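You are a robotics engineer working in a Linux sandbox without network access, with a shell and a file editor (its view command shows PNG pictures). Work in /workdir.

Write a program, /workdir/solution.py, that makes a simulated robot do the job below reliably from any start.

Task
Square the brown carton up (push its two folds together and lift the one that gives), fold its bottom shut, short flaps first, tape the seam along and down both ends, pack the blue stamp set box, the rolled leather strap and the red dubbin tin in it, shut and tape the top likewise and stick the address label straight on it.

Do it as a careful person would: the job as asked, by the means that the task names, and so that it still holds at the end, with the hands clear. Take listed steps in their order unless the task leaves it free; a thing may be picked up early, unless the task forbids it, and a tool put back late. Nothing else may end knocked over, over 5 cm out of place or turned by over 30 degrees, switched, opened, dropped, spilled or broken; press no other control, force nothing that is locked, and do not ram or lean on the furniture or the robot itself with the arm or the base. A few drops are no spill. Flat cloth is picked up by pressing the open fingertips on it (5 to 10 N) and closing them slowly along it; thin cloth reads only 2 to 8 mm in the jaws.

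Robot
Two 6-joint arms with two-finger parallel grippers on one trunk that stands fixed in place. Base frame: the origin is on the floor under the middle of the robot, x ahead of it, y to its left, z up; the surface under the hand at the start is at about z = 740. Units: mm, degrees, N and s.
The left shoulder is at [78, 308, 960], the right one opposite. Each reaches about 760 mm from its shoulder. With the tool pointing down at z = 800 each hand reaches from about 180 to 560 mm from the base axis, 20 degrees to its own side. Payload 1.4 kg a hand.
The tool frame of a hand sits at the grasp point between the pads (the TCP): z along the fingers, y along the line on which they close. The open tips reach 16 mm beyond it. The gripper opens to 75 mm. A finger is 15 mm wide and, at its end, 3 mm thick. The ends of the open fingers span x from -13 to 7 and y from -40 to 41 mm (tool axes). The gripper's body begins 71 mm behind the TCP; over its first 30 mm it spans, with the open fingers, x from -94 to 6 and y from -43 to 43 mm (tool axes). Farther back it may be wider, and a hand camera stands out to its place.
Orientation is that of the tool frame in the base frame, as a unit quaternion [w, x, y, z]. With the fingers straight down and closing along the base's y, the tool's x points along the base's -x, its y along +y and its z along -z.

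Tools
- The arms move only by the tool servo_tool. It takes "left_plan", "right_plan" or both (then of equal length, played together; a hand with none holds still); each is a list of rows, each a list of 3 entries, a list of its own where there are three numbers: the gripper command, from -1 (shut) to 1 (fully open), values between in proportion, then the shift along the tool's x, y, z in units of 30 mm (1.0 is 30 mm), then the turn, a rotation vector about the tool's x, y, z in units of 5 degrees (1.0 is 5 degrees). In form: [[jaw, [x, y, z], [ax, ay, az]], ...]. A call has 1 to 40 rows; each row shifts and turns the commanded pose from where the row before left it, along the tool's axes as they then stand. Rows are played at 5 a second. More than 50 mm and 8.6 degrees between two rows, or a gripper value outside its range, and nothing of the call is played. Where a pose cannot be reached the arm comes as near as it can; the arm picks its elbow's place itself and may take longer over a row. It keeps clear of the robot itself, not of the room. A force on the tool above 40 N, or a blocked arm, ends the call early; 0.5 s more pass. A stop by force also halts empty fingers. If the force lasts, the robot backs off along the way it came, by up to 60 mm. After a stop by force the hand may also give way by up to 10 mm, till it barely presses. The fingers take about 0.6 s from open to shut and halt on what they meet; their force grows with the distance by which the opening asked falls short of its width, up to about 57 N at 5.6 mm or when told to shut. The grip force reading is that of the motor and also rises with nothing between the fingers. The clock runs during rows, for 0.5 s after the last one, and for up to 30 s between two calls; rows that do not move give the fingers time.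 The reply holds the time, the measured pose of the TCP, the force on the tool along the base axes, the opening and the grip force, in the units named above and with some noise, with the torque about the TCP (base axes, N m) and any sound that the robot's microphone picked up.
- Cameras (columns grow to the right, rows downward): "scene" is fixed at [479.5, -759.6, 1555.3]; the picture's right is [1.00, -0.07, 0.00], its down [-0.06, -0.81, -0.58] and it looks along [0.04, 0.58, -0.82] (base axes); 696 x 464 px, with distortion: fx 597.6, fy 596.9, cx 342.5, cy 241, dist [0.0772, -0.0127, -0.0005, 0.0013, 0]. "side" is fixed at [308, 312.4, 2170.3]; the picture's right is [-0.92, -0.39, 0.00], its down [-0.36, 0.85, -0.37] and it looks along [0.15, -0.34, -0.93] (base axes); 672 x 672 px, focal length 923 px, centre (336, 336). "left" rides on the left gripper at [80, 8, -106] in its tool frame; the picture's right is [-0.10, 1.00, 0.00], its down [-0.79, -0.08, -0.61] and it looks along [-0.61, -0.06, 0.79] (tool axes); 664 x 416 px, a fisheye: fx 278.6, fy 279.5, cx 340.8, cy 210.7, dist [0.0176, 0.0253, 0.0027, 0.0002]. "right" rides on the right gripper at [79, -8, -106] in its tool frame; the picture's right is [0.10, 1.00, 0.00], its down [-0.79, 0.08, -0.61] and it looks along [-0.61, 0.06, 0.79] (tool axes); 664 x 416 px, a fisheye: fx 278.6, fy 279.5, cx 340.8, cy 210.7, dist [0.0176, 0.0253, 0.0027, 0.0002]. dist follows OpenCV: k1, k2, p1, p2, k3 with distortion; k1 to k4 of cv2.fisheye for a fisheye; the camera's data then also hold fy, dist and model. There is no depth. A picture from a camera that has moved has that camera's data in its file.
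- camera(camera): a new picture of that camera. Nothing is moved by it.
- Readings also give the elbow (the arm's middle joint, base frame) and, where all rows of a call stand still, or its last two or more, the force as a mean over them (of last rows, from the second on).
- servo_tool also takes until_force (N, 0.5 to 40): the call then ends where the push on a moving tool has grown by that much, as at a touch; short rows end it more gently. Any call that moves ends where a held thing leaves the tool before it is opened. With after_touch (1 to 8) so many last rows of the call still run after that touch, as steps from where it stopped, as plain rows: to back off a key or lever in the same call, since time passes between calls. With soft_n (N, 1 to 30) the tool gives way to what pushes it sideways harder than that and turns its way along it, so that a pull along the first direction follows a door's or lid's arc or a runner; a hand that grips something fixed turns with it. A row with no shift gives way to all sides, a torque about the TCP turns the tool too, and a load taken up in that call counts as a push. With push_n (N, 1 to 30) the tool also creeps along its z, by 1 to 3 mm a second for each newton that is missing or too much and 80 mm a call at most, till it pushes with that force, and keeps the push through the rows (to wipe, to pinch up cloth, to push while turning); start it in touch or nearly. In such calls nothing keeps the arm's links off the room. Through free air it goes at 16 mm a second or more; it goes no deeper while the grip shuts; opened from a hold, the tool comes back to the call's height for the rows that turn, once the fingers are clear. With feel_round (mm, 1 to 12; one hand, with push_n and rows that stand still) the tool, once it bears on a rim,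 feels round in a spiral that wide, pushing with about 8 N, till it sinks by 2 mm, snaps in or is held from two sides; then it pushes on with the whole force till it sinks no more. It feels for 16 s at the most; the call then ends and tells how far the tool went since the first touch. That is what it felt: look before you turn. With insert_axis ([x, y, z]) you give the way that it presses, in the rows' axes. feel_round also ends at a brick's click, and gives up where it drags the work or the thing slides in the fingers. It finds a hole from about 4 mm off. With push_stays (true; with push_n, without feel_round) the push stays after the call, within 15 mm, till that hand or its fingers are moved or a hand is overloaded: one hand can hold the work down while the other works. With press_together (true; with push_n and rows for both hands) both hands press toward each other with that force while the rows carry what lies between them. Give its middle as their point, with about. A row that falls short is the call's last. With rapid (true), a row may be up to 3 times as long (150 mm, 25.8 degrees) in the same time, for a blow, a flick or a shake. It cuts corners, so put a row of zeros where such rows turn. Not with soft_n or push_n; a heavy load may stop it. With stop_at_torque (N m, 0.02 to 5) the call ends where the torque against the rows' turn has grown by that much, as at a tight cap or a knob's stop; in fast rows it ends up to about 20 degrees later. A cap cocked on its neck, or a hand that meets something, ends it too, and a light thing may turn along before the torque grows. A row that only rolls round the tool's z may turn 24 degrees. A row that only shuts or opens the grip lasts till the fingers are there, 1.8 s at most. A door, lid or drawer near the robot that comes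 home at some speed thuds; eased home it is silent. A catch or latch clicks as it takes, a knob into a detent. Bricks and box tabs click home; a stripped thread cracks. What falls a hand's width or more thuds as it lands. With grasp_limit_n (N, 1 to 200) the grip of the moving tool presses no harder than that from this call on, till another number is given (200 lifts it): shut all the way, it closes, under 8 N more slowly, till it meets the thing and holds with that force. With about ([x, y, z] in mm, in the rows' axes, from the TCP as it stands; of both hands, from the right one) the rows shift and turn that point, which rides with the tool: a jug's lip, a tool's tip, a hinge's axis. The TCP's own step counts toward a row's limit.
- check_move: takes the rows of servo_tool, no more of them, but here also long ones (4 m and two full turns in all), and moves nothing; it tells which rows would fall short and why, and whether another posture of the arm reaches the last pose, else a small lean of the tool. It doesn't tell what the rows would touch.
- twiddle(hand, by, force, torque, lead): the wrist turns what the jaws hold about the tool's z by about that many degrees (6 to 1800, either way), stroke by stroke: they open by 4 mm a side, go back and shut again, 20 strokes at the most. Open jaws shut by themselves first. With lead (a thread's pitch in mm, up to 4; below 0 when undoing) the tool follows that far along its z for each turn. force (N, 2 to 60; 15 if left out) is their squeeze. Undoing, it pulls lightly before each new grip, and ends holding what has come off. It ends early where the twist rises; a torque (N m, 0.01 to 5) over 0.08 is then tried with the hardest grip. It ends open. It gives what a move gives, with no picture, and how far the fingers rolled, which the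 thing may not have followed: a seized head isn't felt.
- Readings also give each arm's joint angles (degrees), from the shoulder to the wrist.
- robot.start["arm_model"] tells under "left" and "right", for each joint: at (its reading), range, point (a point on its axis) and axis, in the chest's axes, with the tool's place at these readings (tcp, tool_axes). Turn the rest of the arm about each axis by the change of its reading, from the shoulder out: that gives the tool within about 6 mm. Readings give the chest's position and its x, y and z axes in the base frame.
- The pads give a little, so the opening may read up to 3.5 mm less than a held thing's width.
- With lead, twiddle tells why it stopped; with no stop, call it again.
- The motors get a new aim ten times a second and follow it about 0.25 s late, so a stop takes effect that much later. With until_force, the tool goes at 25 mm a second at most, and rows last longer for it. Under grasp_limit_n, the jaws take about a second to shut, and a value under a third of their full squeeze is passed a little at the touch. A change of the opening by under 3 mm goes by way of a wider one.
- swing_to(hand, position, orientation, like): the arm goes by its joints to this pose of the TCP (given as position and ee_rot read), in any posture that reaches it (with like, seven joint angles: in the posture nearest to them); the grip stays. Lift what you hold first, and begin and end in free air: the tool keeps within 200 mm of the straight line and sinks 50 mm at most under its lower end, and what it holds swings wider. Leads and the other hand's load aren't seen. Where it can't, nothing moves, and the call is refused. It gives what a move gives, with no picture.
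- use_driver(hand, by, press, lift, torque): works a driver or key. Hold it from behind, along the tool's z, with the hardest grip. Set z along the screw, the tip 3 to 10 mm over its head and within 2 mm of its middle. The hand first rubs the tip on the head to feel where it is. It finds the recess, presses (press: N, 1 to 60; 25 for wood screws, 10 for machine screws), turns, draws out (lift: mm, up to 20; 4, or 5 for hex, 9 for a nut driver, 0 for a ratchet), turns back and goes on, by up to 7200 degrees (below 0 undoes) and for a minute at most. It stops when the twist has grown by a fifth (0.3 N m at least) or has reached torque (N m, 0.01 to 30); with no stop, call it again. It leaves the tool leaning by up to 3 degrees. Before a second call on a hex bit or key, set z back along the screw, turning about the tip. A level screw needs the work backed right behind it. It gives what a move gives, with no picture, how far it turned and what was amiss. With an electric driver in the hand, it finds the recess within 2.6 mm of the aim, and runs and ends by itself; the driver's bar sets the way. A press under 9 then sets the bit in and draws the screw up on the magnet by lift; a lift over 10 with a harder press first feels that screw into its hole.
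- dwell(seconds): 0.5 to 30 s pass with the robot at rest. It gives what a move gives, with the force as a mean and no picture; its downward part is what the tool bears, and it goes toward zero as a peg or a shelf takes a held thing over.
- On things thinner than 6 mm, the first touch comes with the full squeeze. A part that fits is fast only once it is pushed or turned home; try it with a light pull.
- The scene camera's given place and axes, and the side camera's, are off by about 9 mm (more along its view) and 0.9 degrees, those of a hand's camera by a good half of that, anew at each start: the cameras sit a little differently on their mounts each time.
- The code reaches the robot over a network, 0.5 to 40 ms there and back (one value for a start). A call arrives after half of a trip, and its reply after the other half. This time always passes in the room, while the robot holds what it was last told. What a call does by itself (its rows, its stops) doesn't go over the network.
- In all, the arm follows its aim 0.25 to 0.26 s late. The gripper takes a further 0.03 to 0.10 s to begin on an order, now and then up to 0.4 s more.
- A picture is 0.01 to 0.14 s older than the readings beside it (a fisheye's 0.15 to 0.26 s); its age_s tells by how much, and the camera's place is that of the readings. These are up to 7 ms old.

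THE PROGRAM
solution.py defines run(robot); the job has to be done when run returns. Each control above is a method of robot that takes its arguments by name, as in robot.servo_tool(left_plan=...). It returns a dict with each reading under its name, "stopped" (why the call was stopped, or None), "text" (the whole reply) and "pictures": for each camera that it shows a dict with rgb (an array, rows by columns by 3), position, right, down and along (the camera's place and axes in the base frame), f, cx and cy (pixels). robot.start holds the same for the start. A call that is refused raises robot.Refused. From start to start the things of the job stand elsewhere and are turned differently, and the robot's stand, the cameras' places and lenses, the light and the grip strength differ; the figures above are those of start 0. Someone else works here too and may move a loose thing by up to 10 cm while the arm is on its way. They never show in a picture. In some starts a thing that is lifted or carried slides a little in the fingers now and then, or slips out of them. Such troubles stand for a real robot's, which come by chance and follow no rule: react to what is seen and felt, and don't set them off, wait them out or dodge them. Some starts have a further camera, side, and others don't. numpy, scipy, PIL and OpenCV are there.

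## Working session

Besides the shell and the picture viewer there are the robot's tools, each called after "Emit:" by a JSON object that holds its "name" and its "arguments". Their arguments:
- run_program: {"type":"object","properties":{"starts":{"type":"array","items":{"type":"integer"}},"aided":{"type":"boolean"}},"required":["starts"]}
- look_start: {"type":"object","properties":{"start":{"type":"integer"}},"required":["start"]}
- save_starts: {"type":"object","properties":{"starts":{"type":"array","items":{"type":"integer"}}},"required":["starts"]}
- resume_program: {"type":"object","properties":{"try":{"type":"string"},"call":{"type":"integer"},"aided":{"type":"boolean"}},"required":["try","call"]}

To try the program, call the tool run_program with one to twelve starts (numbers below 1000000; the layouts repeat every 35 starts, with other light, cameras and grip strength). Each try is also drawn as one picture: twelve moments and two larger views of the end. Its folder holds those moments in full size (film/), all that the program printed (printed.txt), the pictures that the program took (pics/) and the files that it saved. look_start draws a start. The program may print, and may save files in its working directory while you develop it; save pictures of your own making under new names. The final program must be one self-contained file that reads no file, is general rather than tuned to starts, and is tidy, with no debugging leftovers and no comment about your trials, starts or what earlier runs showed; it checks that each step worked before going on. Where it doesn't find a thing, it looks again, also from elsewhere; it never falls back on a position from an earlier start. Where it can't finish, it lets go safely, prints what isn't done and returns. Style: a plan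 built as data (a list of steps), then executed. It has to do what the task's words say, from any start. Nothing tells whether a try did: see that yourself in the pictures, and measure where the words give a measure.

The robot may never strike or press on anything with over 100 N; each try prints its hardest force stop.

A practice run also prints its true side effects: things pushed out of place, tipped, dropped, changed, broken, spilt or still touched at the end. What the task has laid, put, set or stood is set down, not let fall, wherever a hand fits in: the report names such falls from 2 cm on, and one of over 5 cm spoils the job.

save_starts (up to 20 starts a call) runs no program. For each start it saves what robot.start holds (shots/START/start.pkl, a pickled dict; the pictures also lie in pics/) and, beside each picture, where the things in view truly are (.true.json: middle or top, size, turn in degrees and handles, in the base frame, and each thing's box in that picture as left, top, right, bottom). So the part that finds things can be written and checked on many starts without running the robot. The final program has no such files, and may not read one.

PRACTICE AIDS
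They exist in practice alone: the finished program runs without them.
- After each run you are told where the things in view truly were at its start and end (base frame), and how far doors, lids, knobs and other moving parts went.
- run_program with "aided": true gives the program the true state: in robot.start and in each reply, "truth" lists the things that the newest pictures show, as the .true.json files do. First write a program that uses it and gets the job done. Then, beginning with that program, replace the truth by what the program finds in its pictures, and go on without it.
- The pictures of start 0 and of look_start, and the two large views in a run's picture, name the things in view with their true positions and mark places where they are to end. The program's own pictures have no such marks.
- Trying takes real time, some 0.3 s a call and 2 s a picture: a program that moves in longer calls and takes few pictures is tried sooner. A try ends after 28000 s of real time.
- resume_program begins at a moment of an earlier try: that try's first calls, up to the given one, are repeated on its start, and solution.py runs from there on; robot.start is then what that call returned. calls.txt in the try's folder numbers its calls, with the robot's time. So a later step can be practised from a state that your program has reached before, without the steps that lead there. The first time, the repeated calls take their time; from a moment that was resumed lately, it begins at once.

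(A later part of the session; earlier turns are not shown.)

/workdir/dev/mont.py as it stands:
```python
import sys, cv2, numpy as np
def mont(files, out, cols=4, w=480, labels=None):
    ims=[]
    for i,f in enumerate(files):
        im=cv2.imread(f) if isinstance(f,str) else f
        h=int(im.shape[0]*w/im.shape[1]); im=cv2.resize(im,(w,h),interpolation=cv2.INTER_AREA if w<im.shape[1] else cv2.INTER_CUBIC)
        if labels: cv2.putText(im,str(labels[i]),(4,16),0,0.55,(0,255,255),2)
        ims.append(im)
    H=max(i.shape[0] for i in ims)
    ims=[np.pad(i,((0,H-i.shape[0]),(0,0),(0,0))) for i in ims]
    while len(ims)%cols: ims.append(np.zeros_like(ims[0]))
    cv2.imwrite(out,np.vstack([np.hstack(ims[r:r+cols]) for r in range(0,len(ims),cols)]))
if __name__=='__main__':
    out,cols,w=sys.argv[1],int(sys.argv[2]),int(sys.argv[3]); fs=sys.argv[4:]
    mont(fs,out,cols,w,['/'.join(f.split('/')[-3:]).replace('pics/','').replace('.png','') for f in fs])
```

View /workdir/v/a.png

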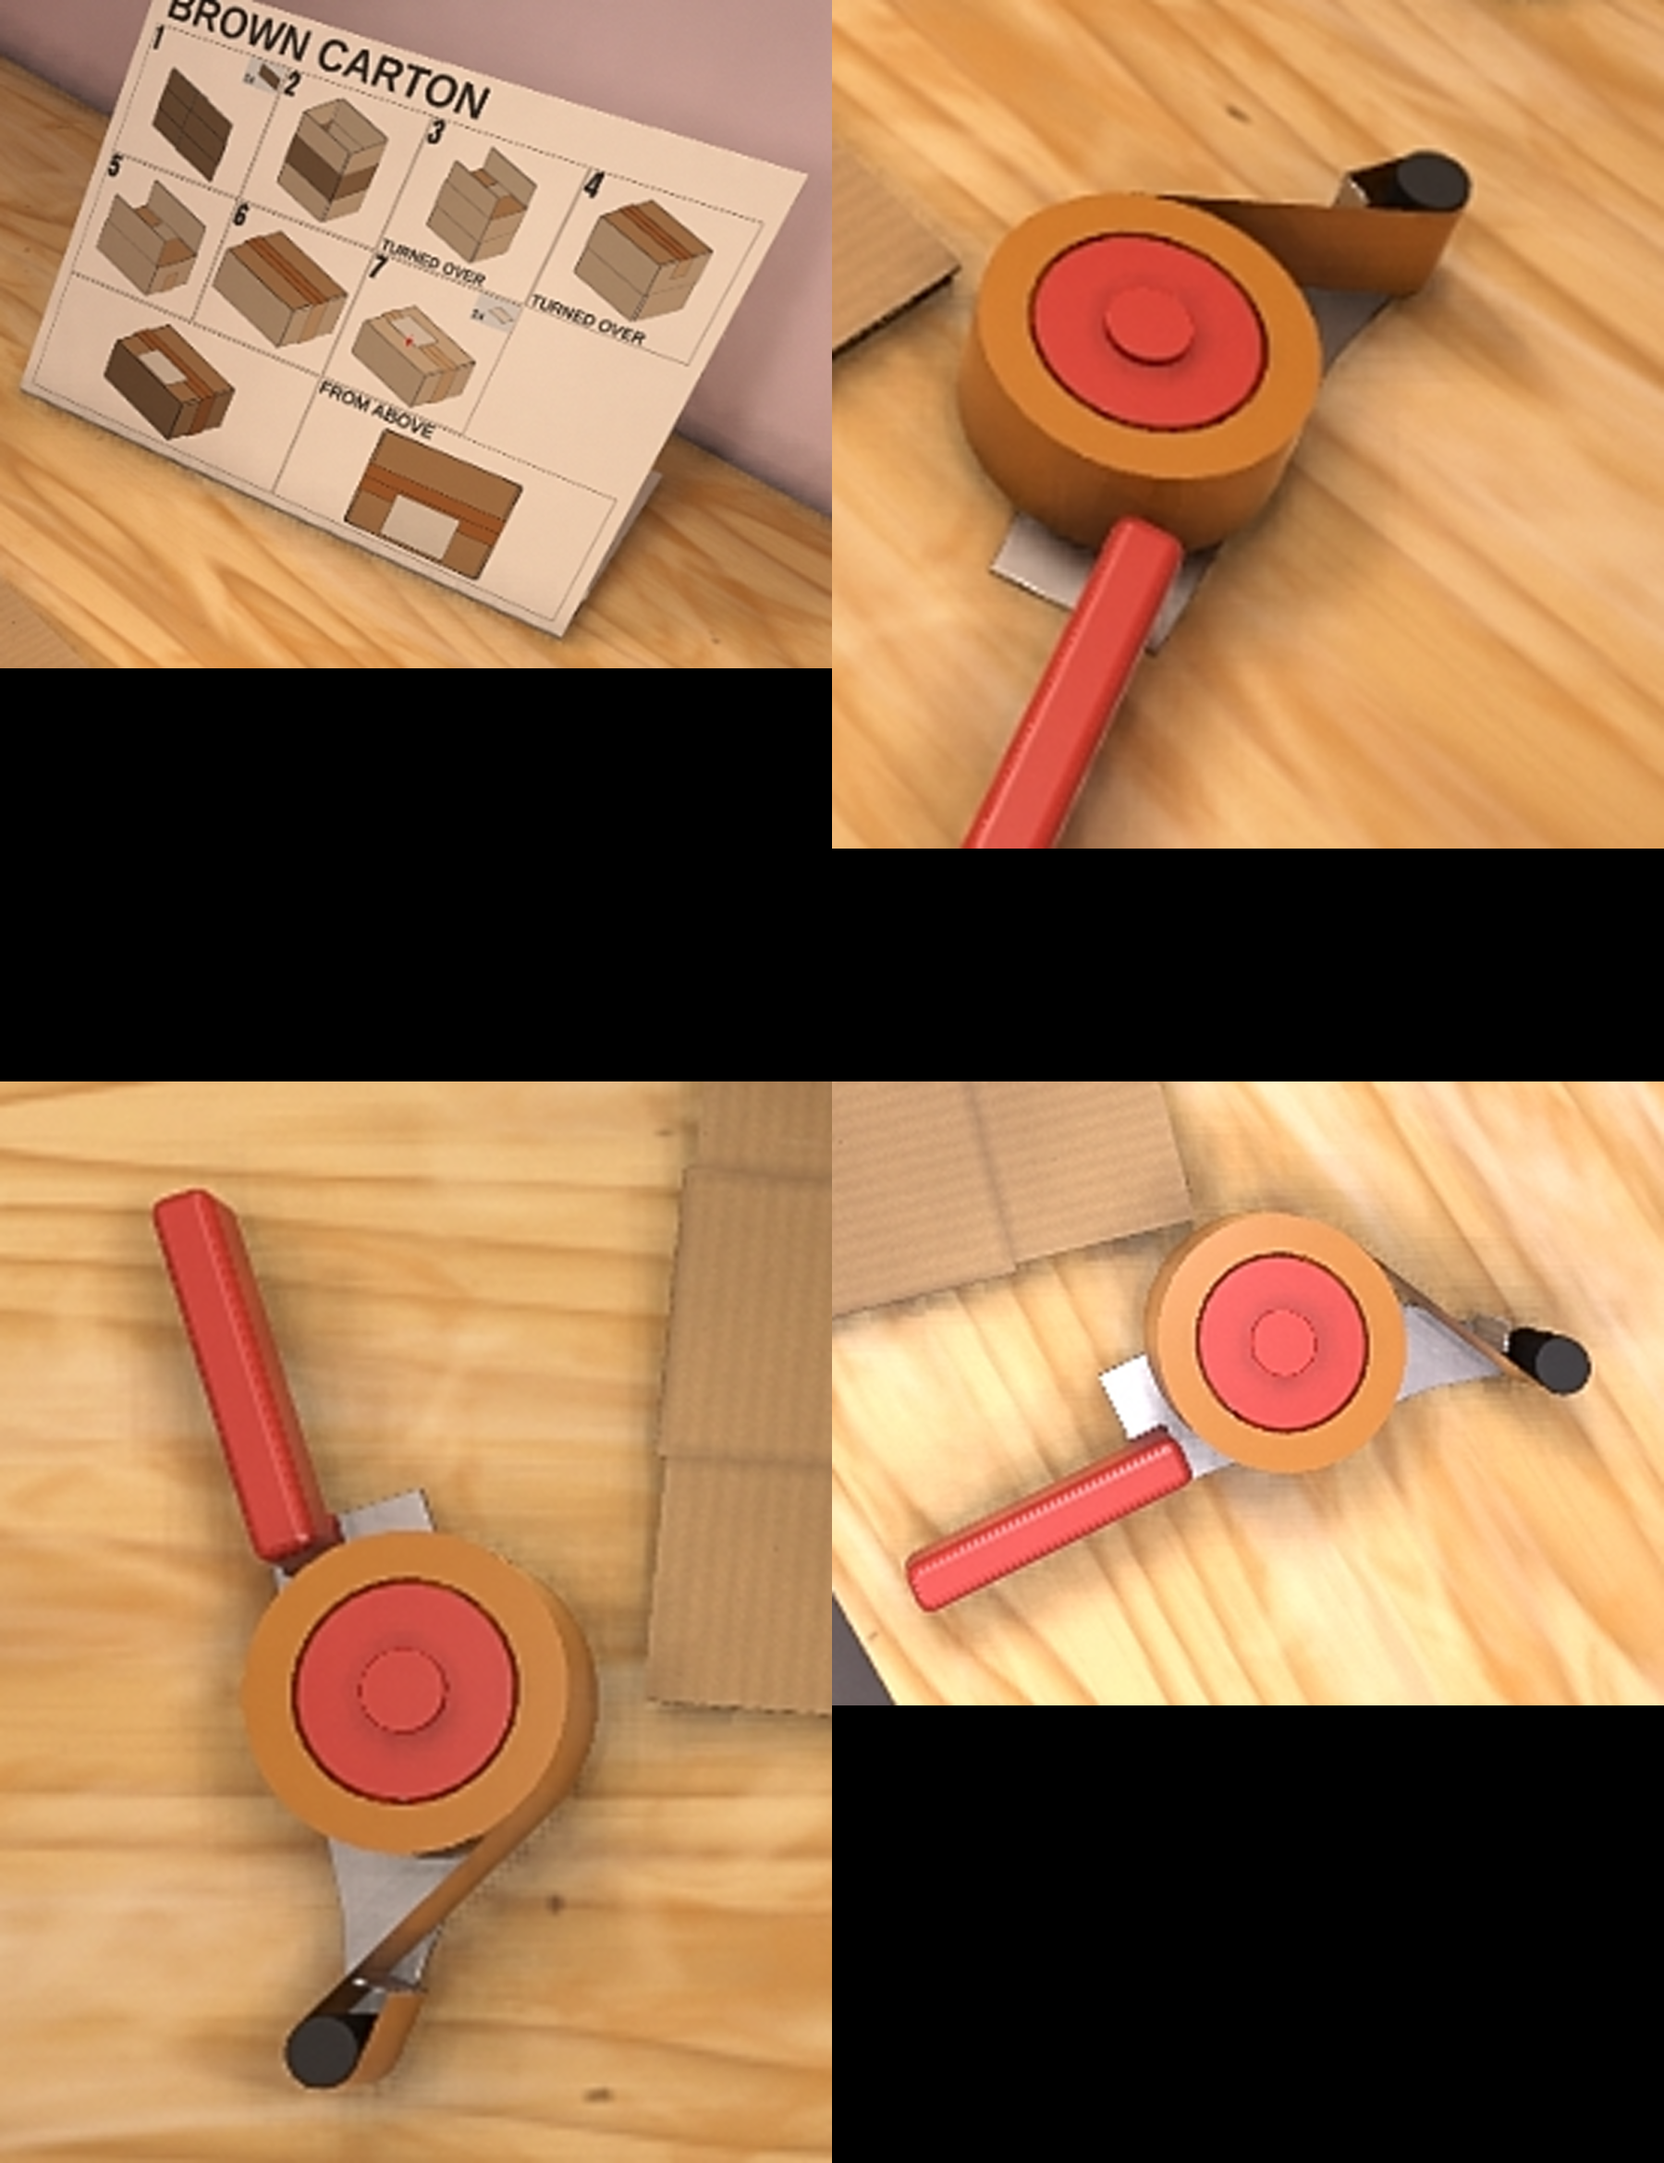

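```bash
cd /workdir; cat > solution.py <<'E'
import time, numpy as np
def run(robot):
    t=time.time()
    print(robot.start.keys())
    print(robot.start.get('truth'))
    r=robot.servo_tool(right_plan=[[1,[-0.3,-1,0],[0,0,0]]]*14)
    print(time.time()-t, r.keys(), list(r['pictures']), r['text'])
    print(r.get('truth'))
    r=robot.camera(camera='right')
    print(time.time()-t, r.keys(), list(r['pictures']), r['text'])
    print(r.get('truth'))
    r=robot.dwell(seconds=1)
    print(time.time()-t, r.keys(), r['text'])
    r=robot.check_move(right_plan=[[1,[-1,0,0],[0,0,0]]]*14)
    print(time.time()-t, r.keys(), r['text'])
    r=robot.servo_tool(right_plan=[[-1,[0,0,0],[0,0,0]]]*40)
    print(time.time()-t, r['text'])
    for c in ['right','scene','side']:
        r=robot.camera(camera=c)
        print(time.time()-t, r['time'] if 'time' in r else None)
E
```

```text
(no output)
```

Emit:
{"name": "run_program", "arguments": {"starts": [6], "aided": true}}

```text
start 6: the program ran to its end; ended at 13 s after 8 calls; force stops 0; side effects: none; picture: runs/003_start6/film.png
truly, at the start (base frame, mm): brown carton middle [437.0, -105.0, 742.0], turned -95.0 degrees; blue stamp set box middle [421.0, 127.0, 762.0], turned -90.0 degrees; brown carton inside top [393.0, -101.0, 828.0], turned -95.0 degrees; rolled leather strap middle [332.0, 169.0, 760.0], turned -90.0 degrees; red dubbin tin middle [333.0, 83.0, 764.0], turned -90.0 degrees; address label middle [566.0, 91.0, 815.0], turned -100.0 degrees; prize tray middle [375.0, 126.0, 746.0], turned -90.0 degrees; brown carton front bottom flap middle [344.0, -97.0, 742.0], turned to 0.0 degrees (shut 90.0, open 0.0); brown carton back bottom flap middle [328.0, -266.0, 752.0],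 turned to 0.0 degrees (shut 90.0, open 0.0); brown carton left bottom flap middle [351.0, -62.0, 749.0], turned to 0.0 degrees (shut 90.0, open 0.0); brown carton right bottom flap middle [329.0, -301.0, 745.0], turned to -0.0 degrees (shut 90.0, open 0.0); brown carton left wall middle [440.0, -70.0, 749.0], turned to 2.0 degrees (shut 90.0, open 0.0); brown carton back wall middle [422.0, -275.0, 752.0], turned to 178.0 degrees (shut 90.0, open 0.0); brown carton right wall middle [418.0, -310.0, 745.0], turned to 2.0 degrees (shut 90.0, open 0.0); brown carton front top flap middle [530.0, -114.0, 742.0], turned to 0.0 degrees (shut 90.0, open 0.0); brown carton left top flap middle [530.0, -79.0, 749.0], turned to 0.0 degrees (shut 90.0, open 0.0)
truly, at the end (base frame, mm): brown carton middle [437.0, -105.0, 742.0], turned -95.0 degrees; blue stamp set box middle [421.0, 127.0, 762.0], turned -90.0 degrees; brown carton inside top [393.0, -101.0, 828.0], turned -95.0 degrees; rolled leather strap middle [332.0, 169.0, 760.0], turned -90.0 degrees; red dubbin tin middle [333.0, 83.0, 764.0], turned -90.0 degrees; address label middle [566.0, 91.0, 815.0], turned -100.0 degrees; prize tray middle [375.0, 126.0, 746.0], turned -90.0 degrees; red tape gun middle [515.0, -494.0, 769.0], turned 18.0 degrees; brown carton left bottom flap middle [351.0, -62.0, 749.0], turned to 0.0 degrees (shut 90.0, open 0.0); brown carton right wall middle [418.0, -310.0, 745.0], turned to 2.0 degrees (shut 90.0, open 0.0); brown carton right bottom flap middle [329.0, -301.0, 745.0], turned to -0.0 degrees (shut 90.0, open 0.0); brown carton right top flap middle [508.0, -318.0, 745.0], turned to -0.0 degrees (shut 90.0, open 0.0); brown carton front bottom flap middle [344.0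, -97.0, 742.0], turned to 0.0 degrees (shut 90.0, open 0.0); brown carton left wall middle [440.0, -70.0, 749.0], turned to 2.0 degrees (shut 90.0, open 0.0); brown carton back wall middle [422.0, -275.0, 752.0], turned to 178.0 degrees (shut 90.0, open 0.0); brown carton back bottom flap middle [328.0, -266.0, 752.0], turned to 0.0 degrees (shut 90.0, open 0.0)
truly, parts that move: brown carton front bottom flap turns from 90 (shut) to 0 (open) degrees: 0 at the start, 0 to 0 on the way, 0 at the end; brown carton back bottom flap turns from 90 (shut) to 0 (open) degrees: 0 at the start, 0 to 0 on the way, 0 at the end; brown carton left bottom flap turns from 90 (shut) to 0 (open) degrees: 0 at the start, 0 to 0 on the way, 0 at the end; brown carton right bottom flap turns from 90 (shut) to 0 (open) degrees: -0 at the start, -0 to -0 on the way, -0 at the end; brown carton left wall turns from 90 (shut) to 0 (open) degrees: 2 at the start, 2 to 2 on the way, 2 at the end; brown carton back wall turns from 90 (shut) to 0 (open) degrees: 178 at the start, 178 to 178 on the way, 178 at the end; brown carton right wall turns from 90 (shut) to 0 (open) degrees: 2 at the start, 2 to 2 on the way, 2 at the end; brown carton front top flap turns from 90 (shut) to 0 (open) degrees: 0 at the start, 0 to 0 on the way, 0 at the end
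: [-0.09, -1.0, 0.0], 'pivot': [371.0, -270.0, 752.0], 'now': 0.0, 'shut_open': [90.0, 0.0]}]
3.0021812915802 dict_keys(['stopped', 'text', 'time', 'left_position', 'left_ee_rot', 'left_ft_force', 'left_mean force', 'left_moment', 'left_width', 'left_gripper_force', 'left_joint angles', 'left_elbow', 'right_position', 'right_ee_rot', 'right_ft_force', 'right_mean force', 'right_moment', 'right_width', 'right_gripper_force', 'right_joint angles', 'right_elbow', 'chest position', 'chest axes', 'truth', 'pictures']) time: 4.5
left_position: [316.2, 106.9, 984.7]
left_ee_rot: [0.001, 0.004, 1.0, -0.006]
left_ft_force: [-0.1, -0.4, -0.8]
left_mean force: [-0.46, 0.31, 0.13]
left_moment: [-0.02, 0.03, 0.01]
left_width: 75.2
left_gripper_force: 0.0
left_joint angles: [32.5, 18.4, 0.0, 82.1, 79.1, 89.4, 32.0]
left_elbow: [144.5, 243.8, 1210.5]
right_position: [401.0, -496.9, 979.9]
right_ee_rot: [0.008, 0.0, 1.0, -0.002]
right_ft_force: [-2.9, 1.9, -1.9]
right_mean force: [-3.21, 1.77, -1.51]
right_moment: [-0.01, 0.01, -0.05]
right_width: 74.8
right_gripper_force: 0.0
right_joint angles: [-27.2, 37.8, 0.0, 54.0, 87.3, 89.8, -27.2]
right_elbow: [221.6, -384.2, 1168.2]
chest position: [0.1, -0.1, 959.9]
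chest axes: [[1.0, 0.0, 0.0], [0.0, 1.0, 0.0], [0.0, 0.0, 1.0]]
3.2122137546539307 dict_keys(['stopped', 'text', 'right hand would fall short', 'truth', 'pictures']) right hand would fall short: row 1, 2, 3, 4, 5, 6, 7, 8, 9, 10, 11, 12, 13, 14 (row 1: joint 4 at its end (1 is at the shoulder); short by 27.0 mm and 0.0 degrees; no clear posture reaches the last pose from here)
6.696323871612549 time: 13.4
left_position: [316.2, 106.9, 984.7]
left_ee_rot: [0.001, 0.004, 1.0, -0.006]
left_ft_force: [0.1, 0.0, 0.1]
left_mean force: [-0.27, 0.05, 0.0]
left_moment: [0.05, -0.01, -0.01]
left_width: 75.2
left_gripper_force: 0.1
left_joint angles: [32.5, 18.4, 0.0, 82.1, 79.1, 89.4, 32.0]
left_elbow: [148.6, 245.8, 1209.8]
right_position: [401.2, -496.9, 979.7]
right_ee_rot: [0.008, 0.0, 1.0, -0.002]
right_ft_force: [-1.5, 1.1, -0.8]
right_mean force: [-2.3, 1.16, -0.85]
right_moment: [-0.01, -0.05, -0.05]
right_width: 0.1
right_gripper_force: 40.7
right_joint angles: [-27.1, 37.9, 0.0, 53.9, 87.3, 89.8, -27.2]
right_elbow: [220.7, -382.6, 1167.8]
right joints allow a turn about the tool's z of: [10.0, -90.0]
chest position: [0.1, -0.1, 959.9]
chest axes: [[1.0, 0.0, 0.0], [0.0, 1.0, 0.0], [0.0, 0.0, 1.0]]
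7.669335842132568 None
8.22970199584961 None
8.779691696166992 None
```

```bash
cd /workdir; find runs | head -50; cat runs/003_start6/calls.txt | cut -c1-300; cut -c1-500 runs/003_start6/printed.txt | head -32; grep -o "{'name': 'red tape gun'[^}]*}" runs/003_start6/printed.txt
```

```text
runs
runs/003_start6
runs/003_start6/film
runs/003_start6/film/01_0s.png
runs/003_start6/film/08_13s.png
runs/003_start6/film/07_13s.png
runs/003_start6/film/02_13s.png
runs/003_start6/film/09_13s.png
runs/003_start6/film/05_13s.png
runs/003_start6/film/00_0s.png
runs/003_start6/film/06_13s.png
runs/003_start6/film/10_13s.png
runs/003_start6/film/04_13s.png
runs/003_start6/film/03_13s.png
runs/003_start6/film/11_13s.png
runs/003_start6/calls.txt
runs/003_start6/solution.py
runs/003_start6/printed.txt
runs/003_start6/pics
runs/003_start6/pics/009_side.png
runs/003_start6/pics/000_scene.png
runs/003_start6/pics/007_right.json
runs/003_start6/pics/000_left.json
runs/003_start6/pics/000_left.png
runs/003_start6/pics/000_scene.json
runs/003_start6/pics/000_right.png
runs/003_start6/pics/009_side.json
runs/003_start6/pics/002_right.png
runs/003_start6/pics/002_right.json
runs/003_start6/pics/007_right.png
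runs/003_start6/pics/008_scene.png
runs/003_start6/pics/000_side.json
runs/003_start6/pics/008_scene.json
runs/003_start6/pics/000_right.json
runs/003_start6/pics/000_side.png
runs/003_start6/film.png
1 3.0 s servo_tool
2 3.0 s camera
3 4.5 s dwell
4 4.5 s check_move
5 13.4 s servo_tool
6 13.4 s camera
7 13.4 s camera
8 13.4 s camera
dict_keys(['stopped', 'text', 'time', 'left_position', 'left_ee_rot', 'left_ft_force', 'left_moment', 'left_width', 'left_gripper_force', 'left_joint angles', 'left_elbow', 'right_position', 'right_ee_rot', 'right_ft_force', 'right_moment', 'right_width', 'right_gripper_force', 'right_joint angles', 'right_elbow', 'chest position', 'chest axes', 'truth', 'pictures', 'arm_model'])
[{'name': 'brown carton', 'centre': [437.0, -105.0, 742.0], 'size': [240.0, 101.0, 4.0], 'yaw': -95.0, 'tilt': 0, 'foot_top_z': [740.0, 743.0]}, {'name': 'blue stamp set box', 'centre': [421.0, 127.0, 762.0], 'size': [110.0, 50.0, 36.0], 'yaw': -90.0, 'tilt': 0, 'foot_top_z': [744.0, 780.0]}, {'name': 'brown carton inside', 'top': [393.0, -101.0, 828.0], 'size': [228.0, 158.0], 'yaw': -95.0}, {'name': 'rolled leather strap', 'centre': [332.0, 169.0, 760.0], 'size': [52.0, 52.0, 32.0], 'yaw': -90
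1.3387315273284912 dict_keys(['stopped', 'text', 'time', 'left_position', 'left_ee_rot', 'left_ft_force', 'left_moment', 'left_width', 'left_gripper_force', 'left_joint angles', 'left_elbow', 'right_position', 'right_ee_rot', 'right_ft_force', 'right_moment', 'right_width', 'right_gripper_force', 'right_joint angles', 'right_elbow', 'right hand out of reach, approached as far as the arm can', "right joints allow a turn about the tool's z of", 'chest position', 'chest axes', 'truth', 'pictures'])
left_position: [316.2, 106.9, 984.7]
left_ee_rot: [0.001, 0.004, 1.0, -0.006]
left_ft_force: [-0.6, 0.5, -0.8]
left_moment: [0.03, 0.01, 0.04]
left_width: 75.2
left_gripper_force: 0.0
left_joint angles: [32.5, 18.4, 0.0, 82.1, 79.1, 89.4, 32.0]
left_elbow: [144.5, 243.8, 1210.5]
right_position: [402.1, -497.2, 979.8]
right_ee_rot: [0.01, 0.002, 1.0, -0.003]
right_ft_force: [-3.8, 2.2, -1.7]
right_moment: [-0.03, -0.03, -0.04]
right_width: 74.8
right_gripper_force: 0.1
right_joint angles: [-27.2, 37.8, 0.0, 54.0, 87.0, 89.8, -27.0]
right_elbow: [221.6, -384.2, 1168.2]
right hand out of reach, approached as far as the arm can: row 12 (row 12: joint 4 at its end (1 is at the shoulder); short by 21.0 mm and 0.0 degrees)
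right joints allow a turn about the tool's z of: [10.0, -90.0]
chest position: [0.1, -0.1, 959.9]
chest axes: [[1.0, 0.0, 0.0], [0.0, 1.0, 0.0], [0.0, 0.0, 1.0]]
[{'name': 'brown carton', 'centre': [437.0, -105.0, 742.0], 'size': [240.0, 101.0, 4.0], 'yaw': -95.0, 'tilt': 0, 'foot_top_z': [740.0, 743.0]}, {'name': 'blue stamp set box', 'centre': [421.0, 127.0, 762.0], 'size': [110.0, 50.0, 36.0], 'yaw': -90.0, 'tilt': 0, 'foot_top_z': [744.0, 780.0]}, {'name': 'brown carton inside', 'top': [393.0, -101.0, 828.0], 'size': [228.0, 158.0], 'yaw': -95.0}, {'name': 'rolled leather strap', 'centre': [332.0, 169.0, 760.0], 'size': [52.0, 52.0, 32.0], 'yaw': -90
2.3852715492248535 dict_keys(['stopped', 'text', 'taken', 'truth', 'pictures']) ['right'] taken
[{'name': 'brown carton', 'centre': [437.0, -105.0, 742.0], 'size': [240.0, 101.0, 4.0], 'yaw': -95.0, 'tilt': 0, 'foot_top_z': [740.0, 743.0]}, {'name': 'blue stamp set box', 'centre': [421.0, 127.0, 762.0], 'size': [110.0, 50.0, 36.0], 'yaw': -90.0, 'tilt': 0, 'foot_top_z': [744.0, 780.0]}, {'name': 'brown carton inside', 'top': [393.0, -101.0, 828.0], 'size': [228.0, 158.0], 'yaw': -95.0}, {'name': 'rolled leather strap', 'centre': [332.0, 169.0, 760.0], 'size': [52.0, 52.0, 32.0], 'yaw': -90
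3.0021812915802 dict_keys(['stopped', 'text', 'time', 'left_position', 'left_ee_rot', 'left_ft_force', 'left_mean force', 'left_moment', 'left_width', 'left_gripper_force', 'left_joint angles', 'left_elbow', 'right_position', 'right_ee_rot', 'right_ft_force', 'right_mean force', 'right_moment', 'right_width', 'right_gripper_force', 'right_joint angles', 'right_elbow', 'chest position', 'chest axes', 'truth', 'pictures']) time: 4.5
left_position: [316.2, 106.9, 984.7]
left_ee_rot: [0.001, 0.004, 1.0, -0.006]
left_ft_force: [-0.1, -0.4, -0.8]
left_mean force: [-0.46, 0.31, 0.13]
left_moment: [-0.02, 0.03, 0.01]
{'name': 'red tape gun', 'centre': [515.0, -494.0, 769.0], 'size': [307.0, 125.0, 58.0], 'yaw': 18.0, 'tilt': 0, 'foot_top_z': [740.0, 798.0], 'handles': [[431.0, -539.0, 769.0]]}
{'name': 'red tape gun', 'centre': [515.0, -494.0, 769.0], 'size': [307.0, 125.0, 58.0], 'yaw': 18.0, 'tilt': 0, 'foot_top_z': [740.0, 798.0], 'handles': [[431.0, -539.0, 769.0]]}
```

View /workdir/runs/003_start6/film.png

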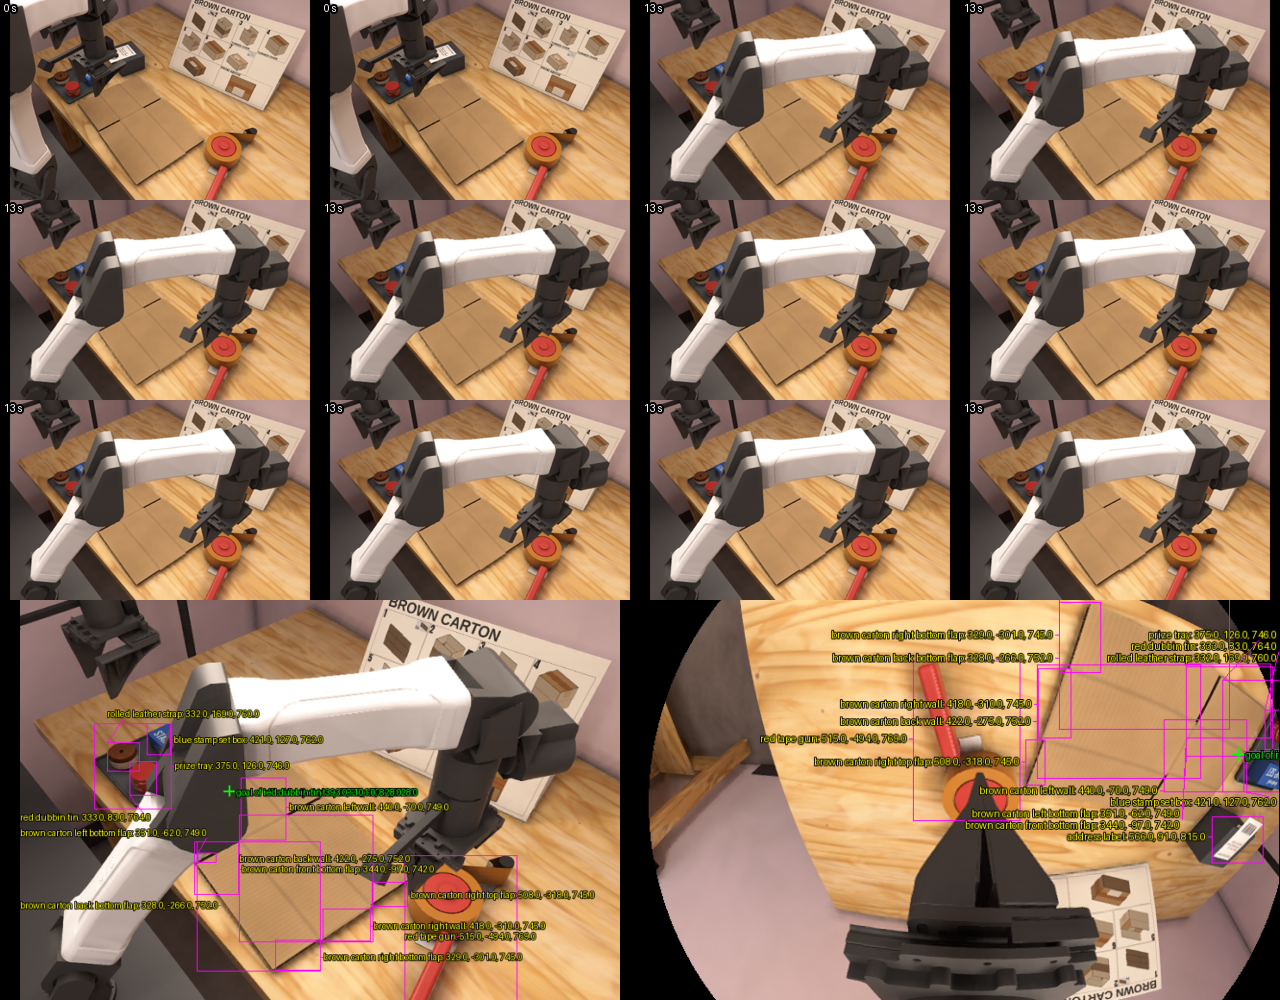

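```bash
cd /workdir
cat > dev/kin.py <<'E'
import numpy as np
from scipy.spatial.transform import Rotation as Rot

def unit(v):
    v = np.asarray(v, float)
    return v / np.linalg.norm(v)

def skew(a):
    return np.array([[0, -a[2], a[1]], [a[2], 0, -a[0]], [-a[1], a[0], 0.0]])

def rotvec(v):
    """Rotation matrix of a rotation vector in radians."""
    t = float(np.sqrt(v[0] * v[0] + v[1] * v[1] + v[2] * v[2]))
    if t < 1e-12:
        return np.eye(3)
    k = skew(np.asarray(v) / t)
    return np.eye(3) + np.sin(t) * k + (1 - np.cos(t)) * k @ k

def turn(axis, deg):
    return rotvec(unit(axis) * np.radians(deg))

def logrot(R):
    v = np.array([R[2, 1] - R[1, 2], R[0, 2] - R[2, 0], R[1, 0] - R[0, 1]]) / 2
    s, c = np.linalg.norm(v), (np.trace(R) - 1) / 2
    if c < -0.99:
        return Rot.from_matrix(R).as_rotvec()
    return v if s < 1e-9 else v * np.arctan2(s, c) / s

def pose(p=(0, 0, 0), R=None):
    T = np.eye(4)
    T[:3, 3] = p
    if R is not None:
        T[:3, :3] = R
    return T

def inv(T):
    return pose(-T[:3, :3].T @ T[:3, 3], T[:3, :3].T)

def apply(T, p):
    return np.asarray(p, float) @ T[:3, :3].T + T[:3, 3]

def axes(z, x=None, y=None):
    """Tool axes with the fingers along z, and x (or y) as near as can be to the one given."""
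    z = unit(z)
    y = unit(np.cross(z, x)) if y is None else unit(np.asarray(y, float) - np.dot(y, z) * z)
    return np.column_stack([np.cross(y, z), y, z])

def blend(A, B, t):
    return pose(A[:3, 3] + t * (B[:3, 3] - A[:3, 3]), A[:3, :3] @ rotvec(t * logrot(A[:3, :3].T @ B[:3, :3])))

def gap(A, B):
    return np.linalg.norm(A[:3, 3] - B[:3, 3]), np.degrees(np.linalg.norm(logrot(A[:3, :3].T @ B[:3, :3])))

X, Y, Z = np.eye(3)
JOINTS = [0, 1, 3, 4, 5, 6]

class Chain:
    def __init__(self, model, chest):
        self.at = np.array(model['at'])[JOINTS]
        self.range = np.array(model['range'])[JOINTS]
        self.point = apply(chest, np.array(model['point'])[JOINTS])
        self.axis = np.array([unit(chest[:3, :3] @ model['axis'][j]) for j in JOINTS])
        u, _, vt = np.linalg.svd(np.array(model['tool_axes']).T)
        self.tool = chest @ pose(model['tcp'], u @ vt)
        self.k = np.array([skew(a) for a in self.axis])
        self.kk = self.k @ self.k

    def frames(self, q):
        t = np.radians(q - self.at)[:, None, None]
        Rs = np.eye(3) + np.sin(t) * self.k + (1 - np.cos(t)) * self.kk
        R, p = np.eye(3), np.zeros(3)
        pts, axs = np.empty((6, 3)), np.empty((6, 3))
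        for j in range(6):
            pts[j], axs[j] = R @ self.point[j] + p, R @ self.axis[j]
            R = R @ Rs[j]
            p = pts[j] - R @ self.point[j]
        return pose(p, R) @ self.tool, pts, axs

    def fk(self, q):
        return self.frames(q)[0]

    def ik(self, T, q, margin=1.0, iters=30):
        q = np.array(q, float)
        for _ in range(iters):
            F, pts, axs = self.frames(q)
            e = np.r_[T[:3, 3] - F[:3, 3], 200 * logrot(T[:3, :3] @ F[:3, :3].T)]
            if np.linalg.norm(e) < 0.2:
                break
            J = np.vstack([np.cross(axs, F[:3, 3] - pts).T, 200 * axs.T])
            d = np.degrees(np.linalg.solve(J.T @ J + 25 * np.eye(6), J.T @ e))
            d *= min(1, 25 / np.abs(d).max())
            q = np.clip(q + d, self.range[:, 0] + margin, self.range[:, 1] - margin)
        return q, np.linalg.norm(e)
E
python3 - <<'E'
import sys,pickle,time; sys.path.insert(0,'dev')
from kin import *
np.set_printoptions(precision=1,suppress=True,linewidth=200)
d=pickle.load(open('shots/6/start.pkl','rb'))
ch=pose(d['chest position'],np.array(d['chest axes']).T)
for h in ['left','right']:
    c=Chain(d['arm_model'][h],ch)
    q0=np.array([0,0,90,0,90,0.])
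    T,p,a=c.frames(q0); print(h); print(T); print(p); print(np.round(a,3))
print(c.fk(np.array([-27.2, 37.8, 54.0, 87.0, 89.8, -27.0])))
t=time.time(); print(c.ik(pose([400,-100,800],axes(-Z,-X)),c.at), time.time()-t)
E
```

```text
left
[[  -0.     0.     1.   565.6]
 [   0.     1.    -0.   299.6]
 [  -1.     0.    -0.  1239.8]
 [   0.     0.     0.     1. ]]
[[  60.2  299.9  919. ]
 [  80.3  299.8  959.9]
 [  80.2  299.8 1223.9]
 [ 325.2  299.7 1283.9]
 [ 399.3  299.8 1323.4]
 [ 434.5  299.7 1283.9]]
[[ 0.  0. -1.]
 [ 0.  1.  0.]
 [ 0.  1. -0.]
 [ 0.  1.  0.]
 [ 0. -0.  1.]
 [-1.  0.  0.]]
right
[[   0.     0.     1.   565.3]
 [  -0.     1.    -0.  -300.3]
 [  -1.    -0.     0.  1239.8]
 [   0.     0.     0.     1. ]]
[[  60.  -300.1  919. ]
 [  80.  -300.1  959.9]
 [  80.  -300.1 1223.9]
 [ 325.  -300.2 1283.9]
 [ 399.  -300.2 1323.3]
 [ 434.3 -300.3 1283.8]]
[[ 0.  0.  1.]
 [ 0.  1.  0.]
 [ 0.  1. -0.]
 [ 0.  1. -0.]
 [ 0. -0. -1.]
 [ 1. -0. -0.]]
[[  -1.     0.     0.   401.8]
 [   0.     1.    -0.  -497.8]
 [  -0.    -0.    -1.   979.6]
 [   0.     0.     0.     1. ]]
(array([27.5, 44.5, 84.6, 50.9, 90. , 27.5]), np.float64(0.0011018443222797836)) 0.0008828639984130859
```

Emit:
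{"name": "save_starts", "arguments": {"starts": [1001,2002,3003,4004,50005,60006,700007,800008,35,36,37,38,71,72,73,109,110,111]}}

```text
shots/1001: start.pkl, pics/000_scene.true.json, pics/000_right.true.json, pics/000_left.true.json, pics/000_side.true.json
shots/2002: start.pkl, pics/000_scene.true.json, pics/000_right.true.json, pics/000_left.true.json, pics/000_side.true.json
shots/3003: start.pkl, pics/000_scene.true.json, pics/000_right.true.json, pics/000_left.true.json, pics/000_side.true.json
shots/4004: start.pkl, pics/000_scene.true.json, pics/000_right.true.json, pics/000_left.true.json, pics/000_side.true.json
shots/50005: start.pkl, pics/000_scene.true.json, pics/000_right.true.json, pics/000_left.true.json, pics/000_side.true.json
shots/60006: start.pkl, pics/000_scene.true.json, pics/000_right.true.json, pics/000_left.true.json, pics/000_side.true.json
shots/700007: start.pkl, pics/000_scene.true.json, pics/000_right.true.json, pics/000_left.true.json, pics/000_side.true.json
shots/800008: start.pkl, pics/000_scene.true.json, pics/000_right.true.json, pics/000_left.true.json, pics/000_side.true.json
shots/35: start.pkl, pics/000_scene.true.json, pics/000_right.true.json, pics/000_left.true.json, pics/000_side.true.json
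shots/36: start.pkl, pics/000_scene.true.json, pics/000_right.true.json, pics/000_left.true.json, pics/000_side.true.json
shots/37: start.pkl, pics/000_scene.true.json, pics/000_right.true.json, pics/000_left.true.json, pics/000_side.true.json
shots/38: start.pkl, pics/000_scene.true.json, pics/000_right.true.json, pics/000_left.true.json, pics/000_side.true.json
shots/71: start.pkl, pics/000_scene.true.json, pics/000_right.true.json, pics/000_left.true.json, pics/000_side.true.json
shots/72: start.pkl, pics/000_scene.true.json, pics/000_right.true.json, pics/000_left.true.json, pics/000_side.true.json
shots/73: start.pkl, pics/000_scene.true.json, pics/000_right.true.json, pics/000_left.true.json, pics/000_side.true.json
shots/109: start.pkl, pics/000_scene.true.json, pics/000_right.true.json, pics/000_left.true.json, pics/000_side.true.json
shots/110: start.pkl, pics/000_scene.true.json, pics/000_right.true.json, pics/000_left.true.json, pics/000_side.true.json
shots/111: start.pkl, pics/000_scene.true.json, pics/000_right.true.json, pics/000_left.true.json, pics/000_side.true.json
```

```bash
cd /workdir; python3 - <<'E'
import json,pickle,glob
for s in [0,35,1,36,71,2,37,72,700007,800008]:
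    d=pickle.load(open(f'shots/{s}/start.pkl','rb'))
    T={}
    for f in glob.glob(f'shots/{s}/pics/*.true.json'):
        for t in json.load(open(f))['things']: T[t['name']]=t
    print(s,s%35,T['brown carton inside']['top'],T['address label']['centre'],[(c,p['rgb'].shape[:2],p['f'],p['position'].round().tolist()) for c,p in d['pictures'].items()])
E
cat > dev/cam.py <<'E'
import cv2
from kin import *

class View:
    """One picture with its lens and its place (camera to base)."""
    def __init__(self, d, name=''):
        self.name = name
        self.rgb = np.ascontiguousarray(d['rgb'])
        u, _, vt = np.linalg.svd(np.column_stack([d['right'], d['down'], d['along']]))
        self.given = pose(d['position'], u @ vt)
        self.T = self.given.copy()
        self.f = np.array([d['f'], d.get('fy', d['f'])], float)
        self.c = np.array([d['cx'], d['cy']], float)
        self.fish = d.get('model') == 'fisheye'
        self.dist = np.array(d.get('dist', np.zeros(5)), float)

    def pixels(self, q):
        if self.fish:
            r = np.hypot(q[..., 0], q[..., 1]) + 1e-9
            t = np.arctan2(r, q[..., 2])
            t2, k = t * t, self.dist
            s = t * (1 + t2 * (k[0] + t2 * (k[1] + t2 * (k[2] + t2 * k[3])))) / r
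            x, y, ok = q[..., 0] * s, q[..., 1] * s, t < 1.1
        else:
            z = np.maximum(q[..., 2], 1.0)
            x, y = q[..., 0] / z, q[..., 1] / z
            r2 = x * x + y * y
            k1, k2, p1, p2, k3 = self.dist
            s = 1 + r2 * (k1 + r2 * (k2 + r2 * k3))
            x, y = x * s + 2 * p1 * x * y + p2 * (r2 + 2 * x * x), y * s + p1 * (r2 + 2 * y * y) + 2 * p2 * x * y
            ok = r2 < 1
        uv = np.stack([x, y], -1) * self.f + self.c
        h, w = self.rgb.shape[:2]
        return uv, ok & (uv[..., 0] > 1) & (uv[..., 0] < w - 2) & (uv[..., 1] > 1) & (uv[..., 1] < h - 2)

    def project(self, p, T=None):
        T = self.T if T is None else T
        return self.pixels((np.asarray(p, float) - T[:3, 3]) @ T[:3, :3])

    def rays(self, uv):
        K = np.array([[self.f[0], 0, self.c[0]], [0, self.f[1], self.c[1]], [0, 0, 1]])
        uv = np.asarray(uv, float).reshape(-1, 1, 2)
        xy = (cv2.fisheye.undistortPoints if self.fish else cv2.undistortPoints)(uv, K, self.dist)[:, 0]
        d = np.c_[xy, np.ones(len(xy))]
        return d / np.linalg.norm(d, axis=1, keepdims=True)

    def on_level(self, uv, z, T=None):
        T = self.T if T is None else T
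        d = self.rays(uv) @ T[:3, :3].T
        return T[:3, 3] + d * ((z - T[2, 3]) / d[:, 2])[:, None]

    def sample(self, p, img=None):
        uv, ok = self.project(p)
        uv = uv.astype(np.float32)
        return cv2.remap(self.rgb if img is None else img, uv[..., 0], uv[..., 1], cv2.INTER_LINEAR), ok
E
cat > dev/rig0.py <<'E'
import pickle, time
from kin import *
from cam import *
np.set_printoptions(precision=1,suppress=True,linewidth=200)
HANDS=('left','right')
DOWN=axes(-Z,-X)
class Rig:
    def __init__(s, robot, state=None):
        s.robot=robot; s.last=robot.start; s.log=[]; s.n=0
        s.cmd={h:s.read(h) for h in HANDS}; s.jaw={h:1.0 for h in HANDS}
        if state: s.__dict__.update(state)
        else:
            ch=pose(s.last['chest position'],np.array(s.last['chest axes']).T)
            s.chain={h:Chain(s.last['arm_model'][h],ch) for h in HANDS}
    def read(s,h):
        w,x,y,z=s.last[h+'_ee_rot']
        return pose(s.last[h+'_position'],Rot.from_quat([x,y,z,w]).as_matrix())
    def q(s,h): return np.array(s.last[h+'_joint angles'])[JOINTS]
    def move(s,step=30,deg=7,rows=1,jaw={},quiet=False,**kw):
        goals={h:kw.pop(h) for h in HANDS if h in kw}
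        for h in jaw: goals.setdefault(h,s.cmd[h])
        s.jaw.update(jaw)
        n=max([rows]+[int(np.ceil(max(gap(s.cmd[h],T)[0]/step,gap(s.cmd[h],T)[1]/deg))) for h,T in goals.items()])
        P={h:[blend(s.cmd[h],T,i/n) for i in range(n+1)] for h,T in goals.items()}
        for a in range(0,n,40):
            plans={h+'_plan':[[s.jaw[h],((inv(A)@B)[:3,3]/30).tolist(),(np.degrees(logrot(A[:3,:3].T@B[:3,:3]))/5).tolist()] for A,B in zip(p[a:a+40],p[a+1:a+41])] for h,p in P.items()}
            s.last=s.robot.servo_tool(**plans,**kw); s.n+=1
            if s.last['stopped']: break
        for h,T in goals.items():
            s.cmd[h]=T; M=s.read(h)
            if not quiet: print(s.n,h,'t',s.last['time'],'at',M[:3,3],'err',M[:3,3]-T[:3,3],np.degrees(logrot(M[:3,:3]@T[:3,:3].T)),'F',s.last[h+'_ft_force'],'q',s.q(h),s.last['stopped'],[(k,v) for k,v in s.last.items() if ' ' in k and '_' not in k and 'chest' not in k and 'allow a' not in k])
    def look(s,c):
        r=s.robot.camera(camera=c); s.n+=1
        s.log.append(dict(cam=c,pic=r['pictures'][c],truth=r.get('truth'),read={k:v for k,v in s.last.items() if k not in('pictures','truth')},n=s.n))
        return View(r['pictures'][c],c)
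    def save(s): pickle.dump(s.log,open('log.pkl','wb'))
E
cat > dev/build.py <<'E'
import sys,re
out=[]
for f in sys.argv[1:]:
    t=open(f'/workdir/dev/{f}.py').read()
    out.append(re.sub(r'^from \w+ import \*\n','',t,flags=re.M))
open('/workdir/solution.py','w').write('\n'.join(out))
E
cat > dev/e1.py <<'E'
from rig0 import *
def O(yaw=0,pitch=0,roll=0):
    return turn(Z,yaw)@turn(Y,-pitch)@DOWN@turn(Z,roll)
def run(robot):
    g=Rig(robot)
    g.move(left=pose([200,450,980],O(30)),right=pose([200,-450,980],O(-30)))
    for c in ['scene','side','left','right']: g.look(c)
    for p,o in [([300,-300,980],(0,0,0)),([400,-300,900],(0,0,0)),([300,-300,900],(0,0,0)),([400,-300,900],(0,0,0)),([500,-300,880],(0,0,0)),([400,-300,900],(0,0,0)),
                ([400,-100,900],(0,0,0)),([400,-300,900],(0,0,0)),([400,-450,900],(0,0,0)),([400,-300,900],(0,0,0)),([400,-300,900],(0,0,80)),([400,-300,900],(0,0,0)),([400,-300,900],(0,0,-80)),([400,-300,900],(0,0,0)),
                ([450,-300,900],(0,30,0)),([600,-300,900],(0,30,0)),([350,-200,950],(30,40,0)),([350,-200,900],(0,-30,0)),([400,-150,850],(90,40,0)),([400,-150,850],(90,40,90)),([400,-400,880],(-90,40,-90)),([300,-300,980],(0,0,0))]:
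        g.move(right=pose(p,O(*o)))
        g.look('right'); g.look('side')
    g.move(right=pose([200,-450,980],O(-30)))
    for p,o in [([300,200,980],(0,0,0)),([400,100,900],(0,0,0)),([400,0,900],(-40,20,0)),([450,-100,900],(-50,40,0)),([450,-100,900],(-50,40,-60)),([550,100,920],(0,30,0))]:
        g.move(left=pose(p,O(*o)))
        g.look('left'); g.look('side')
    g.move(left=pose([350,100,980],O(-70,80,0)),right=pose([420,-80,1000],O(10,90,0)))
    g.look('left');g.look('side')
    g.move(right=pose([420,-80,1000],O(10,90,90)))
    g.look('left');g.look('side')
    g.move(right=pose([420,-80,1000],O(10,90,-90)),jaw={'right':-1})
    g.look('left');g.look('side')
    g.move(right=pose([420,-80,1000],O(10,90,0)))
    g.look('left');g.look('side');g.look('right')
    g.move(right=pose([560,-190,1400],O(0,90,0)))
    g.look('side')
    g.move(jaw={'right':1},rows=5)
    g.look('side')
    g.move(right=pose([560,-150,1440],O(0,90,90)))
    g.look('side')
    g.move(right=pose([400,-300,1000],O(0,40,0)))
    g.move(right=pose([330,-440,790],O(0,0,0)),jaw={'right':-1})
    for z in [765,760,755,750,745,740,735,730,730,730,740,750,760]:
        g.move(right=pose([330,-440,z],O(0,0,0)),step=5)
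        if z in(760,730,745): g.look('right')
    g.move(right=pose([330,-440,790],O(0,0,0)))
    g.move(right=pose([330,-440,720],O(0,0,0)),until_force=5,step=5)
    g.move(right=g.cmd['right'],rows=3)
    g.move(right=pose([330,-440,790],O(0,0,0)))
    g.save()
E
python3 dev/build.py kin cam rig0 e1
```

```text
0 0 [440.0, -198.0, 828.0] [594.0, 35.0, 815.0] [('scene', (464, 696), 597.6, [480.0, -760.0, 1555.0]), ('right', (416, 664), 278.6, [208.0, -178.0, 1090.0]), ('left', (416, 664), 278.6, [205.0, 429.0, 1087.0]), ('side', (672, 672), 923.2, [308.0, 312.0, 2170.0])]
35 0 [440.0, -198.0, 828.0] [594.0, 35.0, 815.0] [('scene', (464, 696), 581.9, [300.0, -748.0, 1529.0]), ('right', (416, 664), 278.6, [264.0, -276.0, 1090.0]), ('left', (416, 664), 278.6, [206.0, 430.0, 1089.0]), ('side', (672, 672), 801.2, [358.0, 292.0, 1813.0])]
1 1 [380.0, -46.0, 828.0] [537.0, 193.0, 815.0] [('scene', (464, 696), 560.9, [254.0, -738.0, 1433.0]), ('right', (416, 664), 278.6, [179.0, -95.0, 1130.0]), ('left', (416, 664), 278.6, [150.0, 500.0, 1128.0]), ('side', (672, 672), 753.3, [255.0, 177.0, 1887.0])]
36 1 [380.0, -46.0, 828.0] [537.0, 193.0, 815.0] [('scene', (464, 696), 622.6, [55.0, 503.0, 1724.0]), ('right', (416, 664), 278.6, [183.0, -86.0, 1129.0]), ('left', (416, 664), 278.6, [149.0, 499.0, 1090.0]), ('side', (672, 672), 923.2, [177.0, -379.0, 2150.0])]
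71 1 [380.0, -46.0, 828.0] [537.0, 193.0, 815.0] [('scene', (464, 696), 572.9, [289.0, -748.0, 1449.0]), ('right', (416, 664), 278.6, [185.0, -80.0, 1090.0]), ('left', (416, 664), 278.6, [261.0, 210.0, 1091.0]), ('side', (672, 672), 840.9, [702.0, -180.0, 1783.0])]
2 2 [345.0, -148.0, 828.0] [488.0, 91.0, 815.0] [('scene', (464, 696), 517.4, [748.0, -577.0, 1591.0]), ('right', (416, 664), 278.6, [211.0, -175.0, 1136.0]), ('left', (416, 664), 278.6, [190.0, 450.0, 1091.0]), ('side', (672, 672), 788.8, [236.0, 302.0, 1801.0])]
37 2 [345.0, -148.0, 828.0] [488.0, 91.0, 815.0] [('scene', (464, 696), 521.8, [262.0, -776.0, 1445.0]), ('right', (416, 664), 278.6, [222.0, -153.0, 1091.0]), ('left', (416, 664), 278.6, [230.0, 132.0, 1092.0]), ('side', (672, 672), 818.2, [536.0, -335.0, 1737.0])]
72 2 [345.0, -148.0, 828.0] [488.0, 91.0, 815.0] [('scene', (464, 696), 528.6, [168.0, -725.0, 1472.0]), ('right', (416, 664), 278.6, [214.0, -167.0, 1124.0]), ('left', (416, 664), 278.6, [240.0, 113.0, 1091.0]), ('side', (672, 672), 680.7, [268.0, -153.0, 1761.0])]
700007 7 [439.0, -128.0, 828.0] [632.0, 158.0, 815.0] [('scene', (464, 696), 568.4, [406.0, -748.0, 1523.0]), ('right', (416, 664), 278.6, [223.0, -154.0, 1090.0]), ('left', (416, 664), 278.6, [216.0, 165.0, 1091.0]), ('side', (672, 672), 613.3, [724.0, -264.0, 1782.0])]
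800008 13 [431.0, -121.0, 828.0] [596.0, 82.0, 815.0] [('scene', (464, 696), 597.7, [294.0, -647.0, 1593.0]), ('right', (416, 664), 278.6, [175.0, -109.0, 1132.0]), ('left', (416, 664), 278.6, [186.0, 458.0, 1089.0]), ('side', (672, 672), 798.6, [297.0, 301.0, 1824.0])]
```

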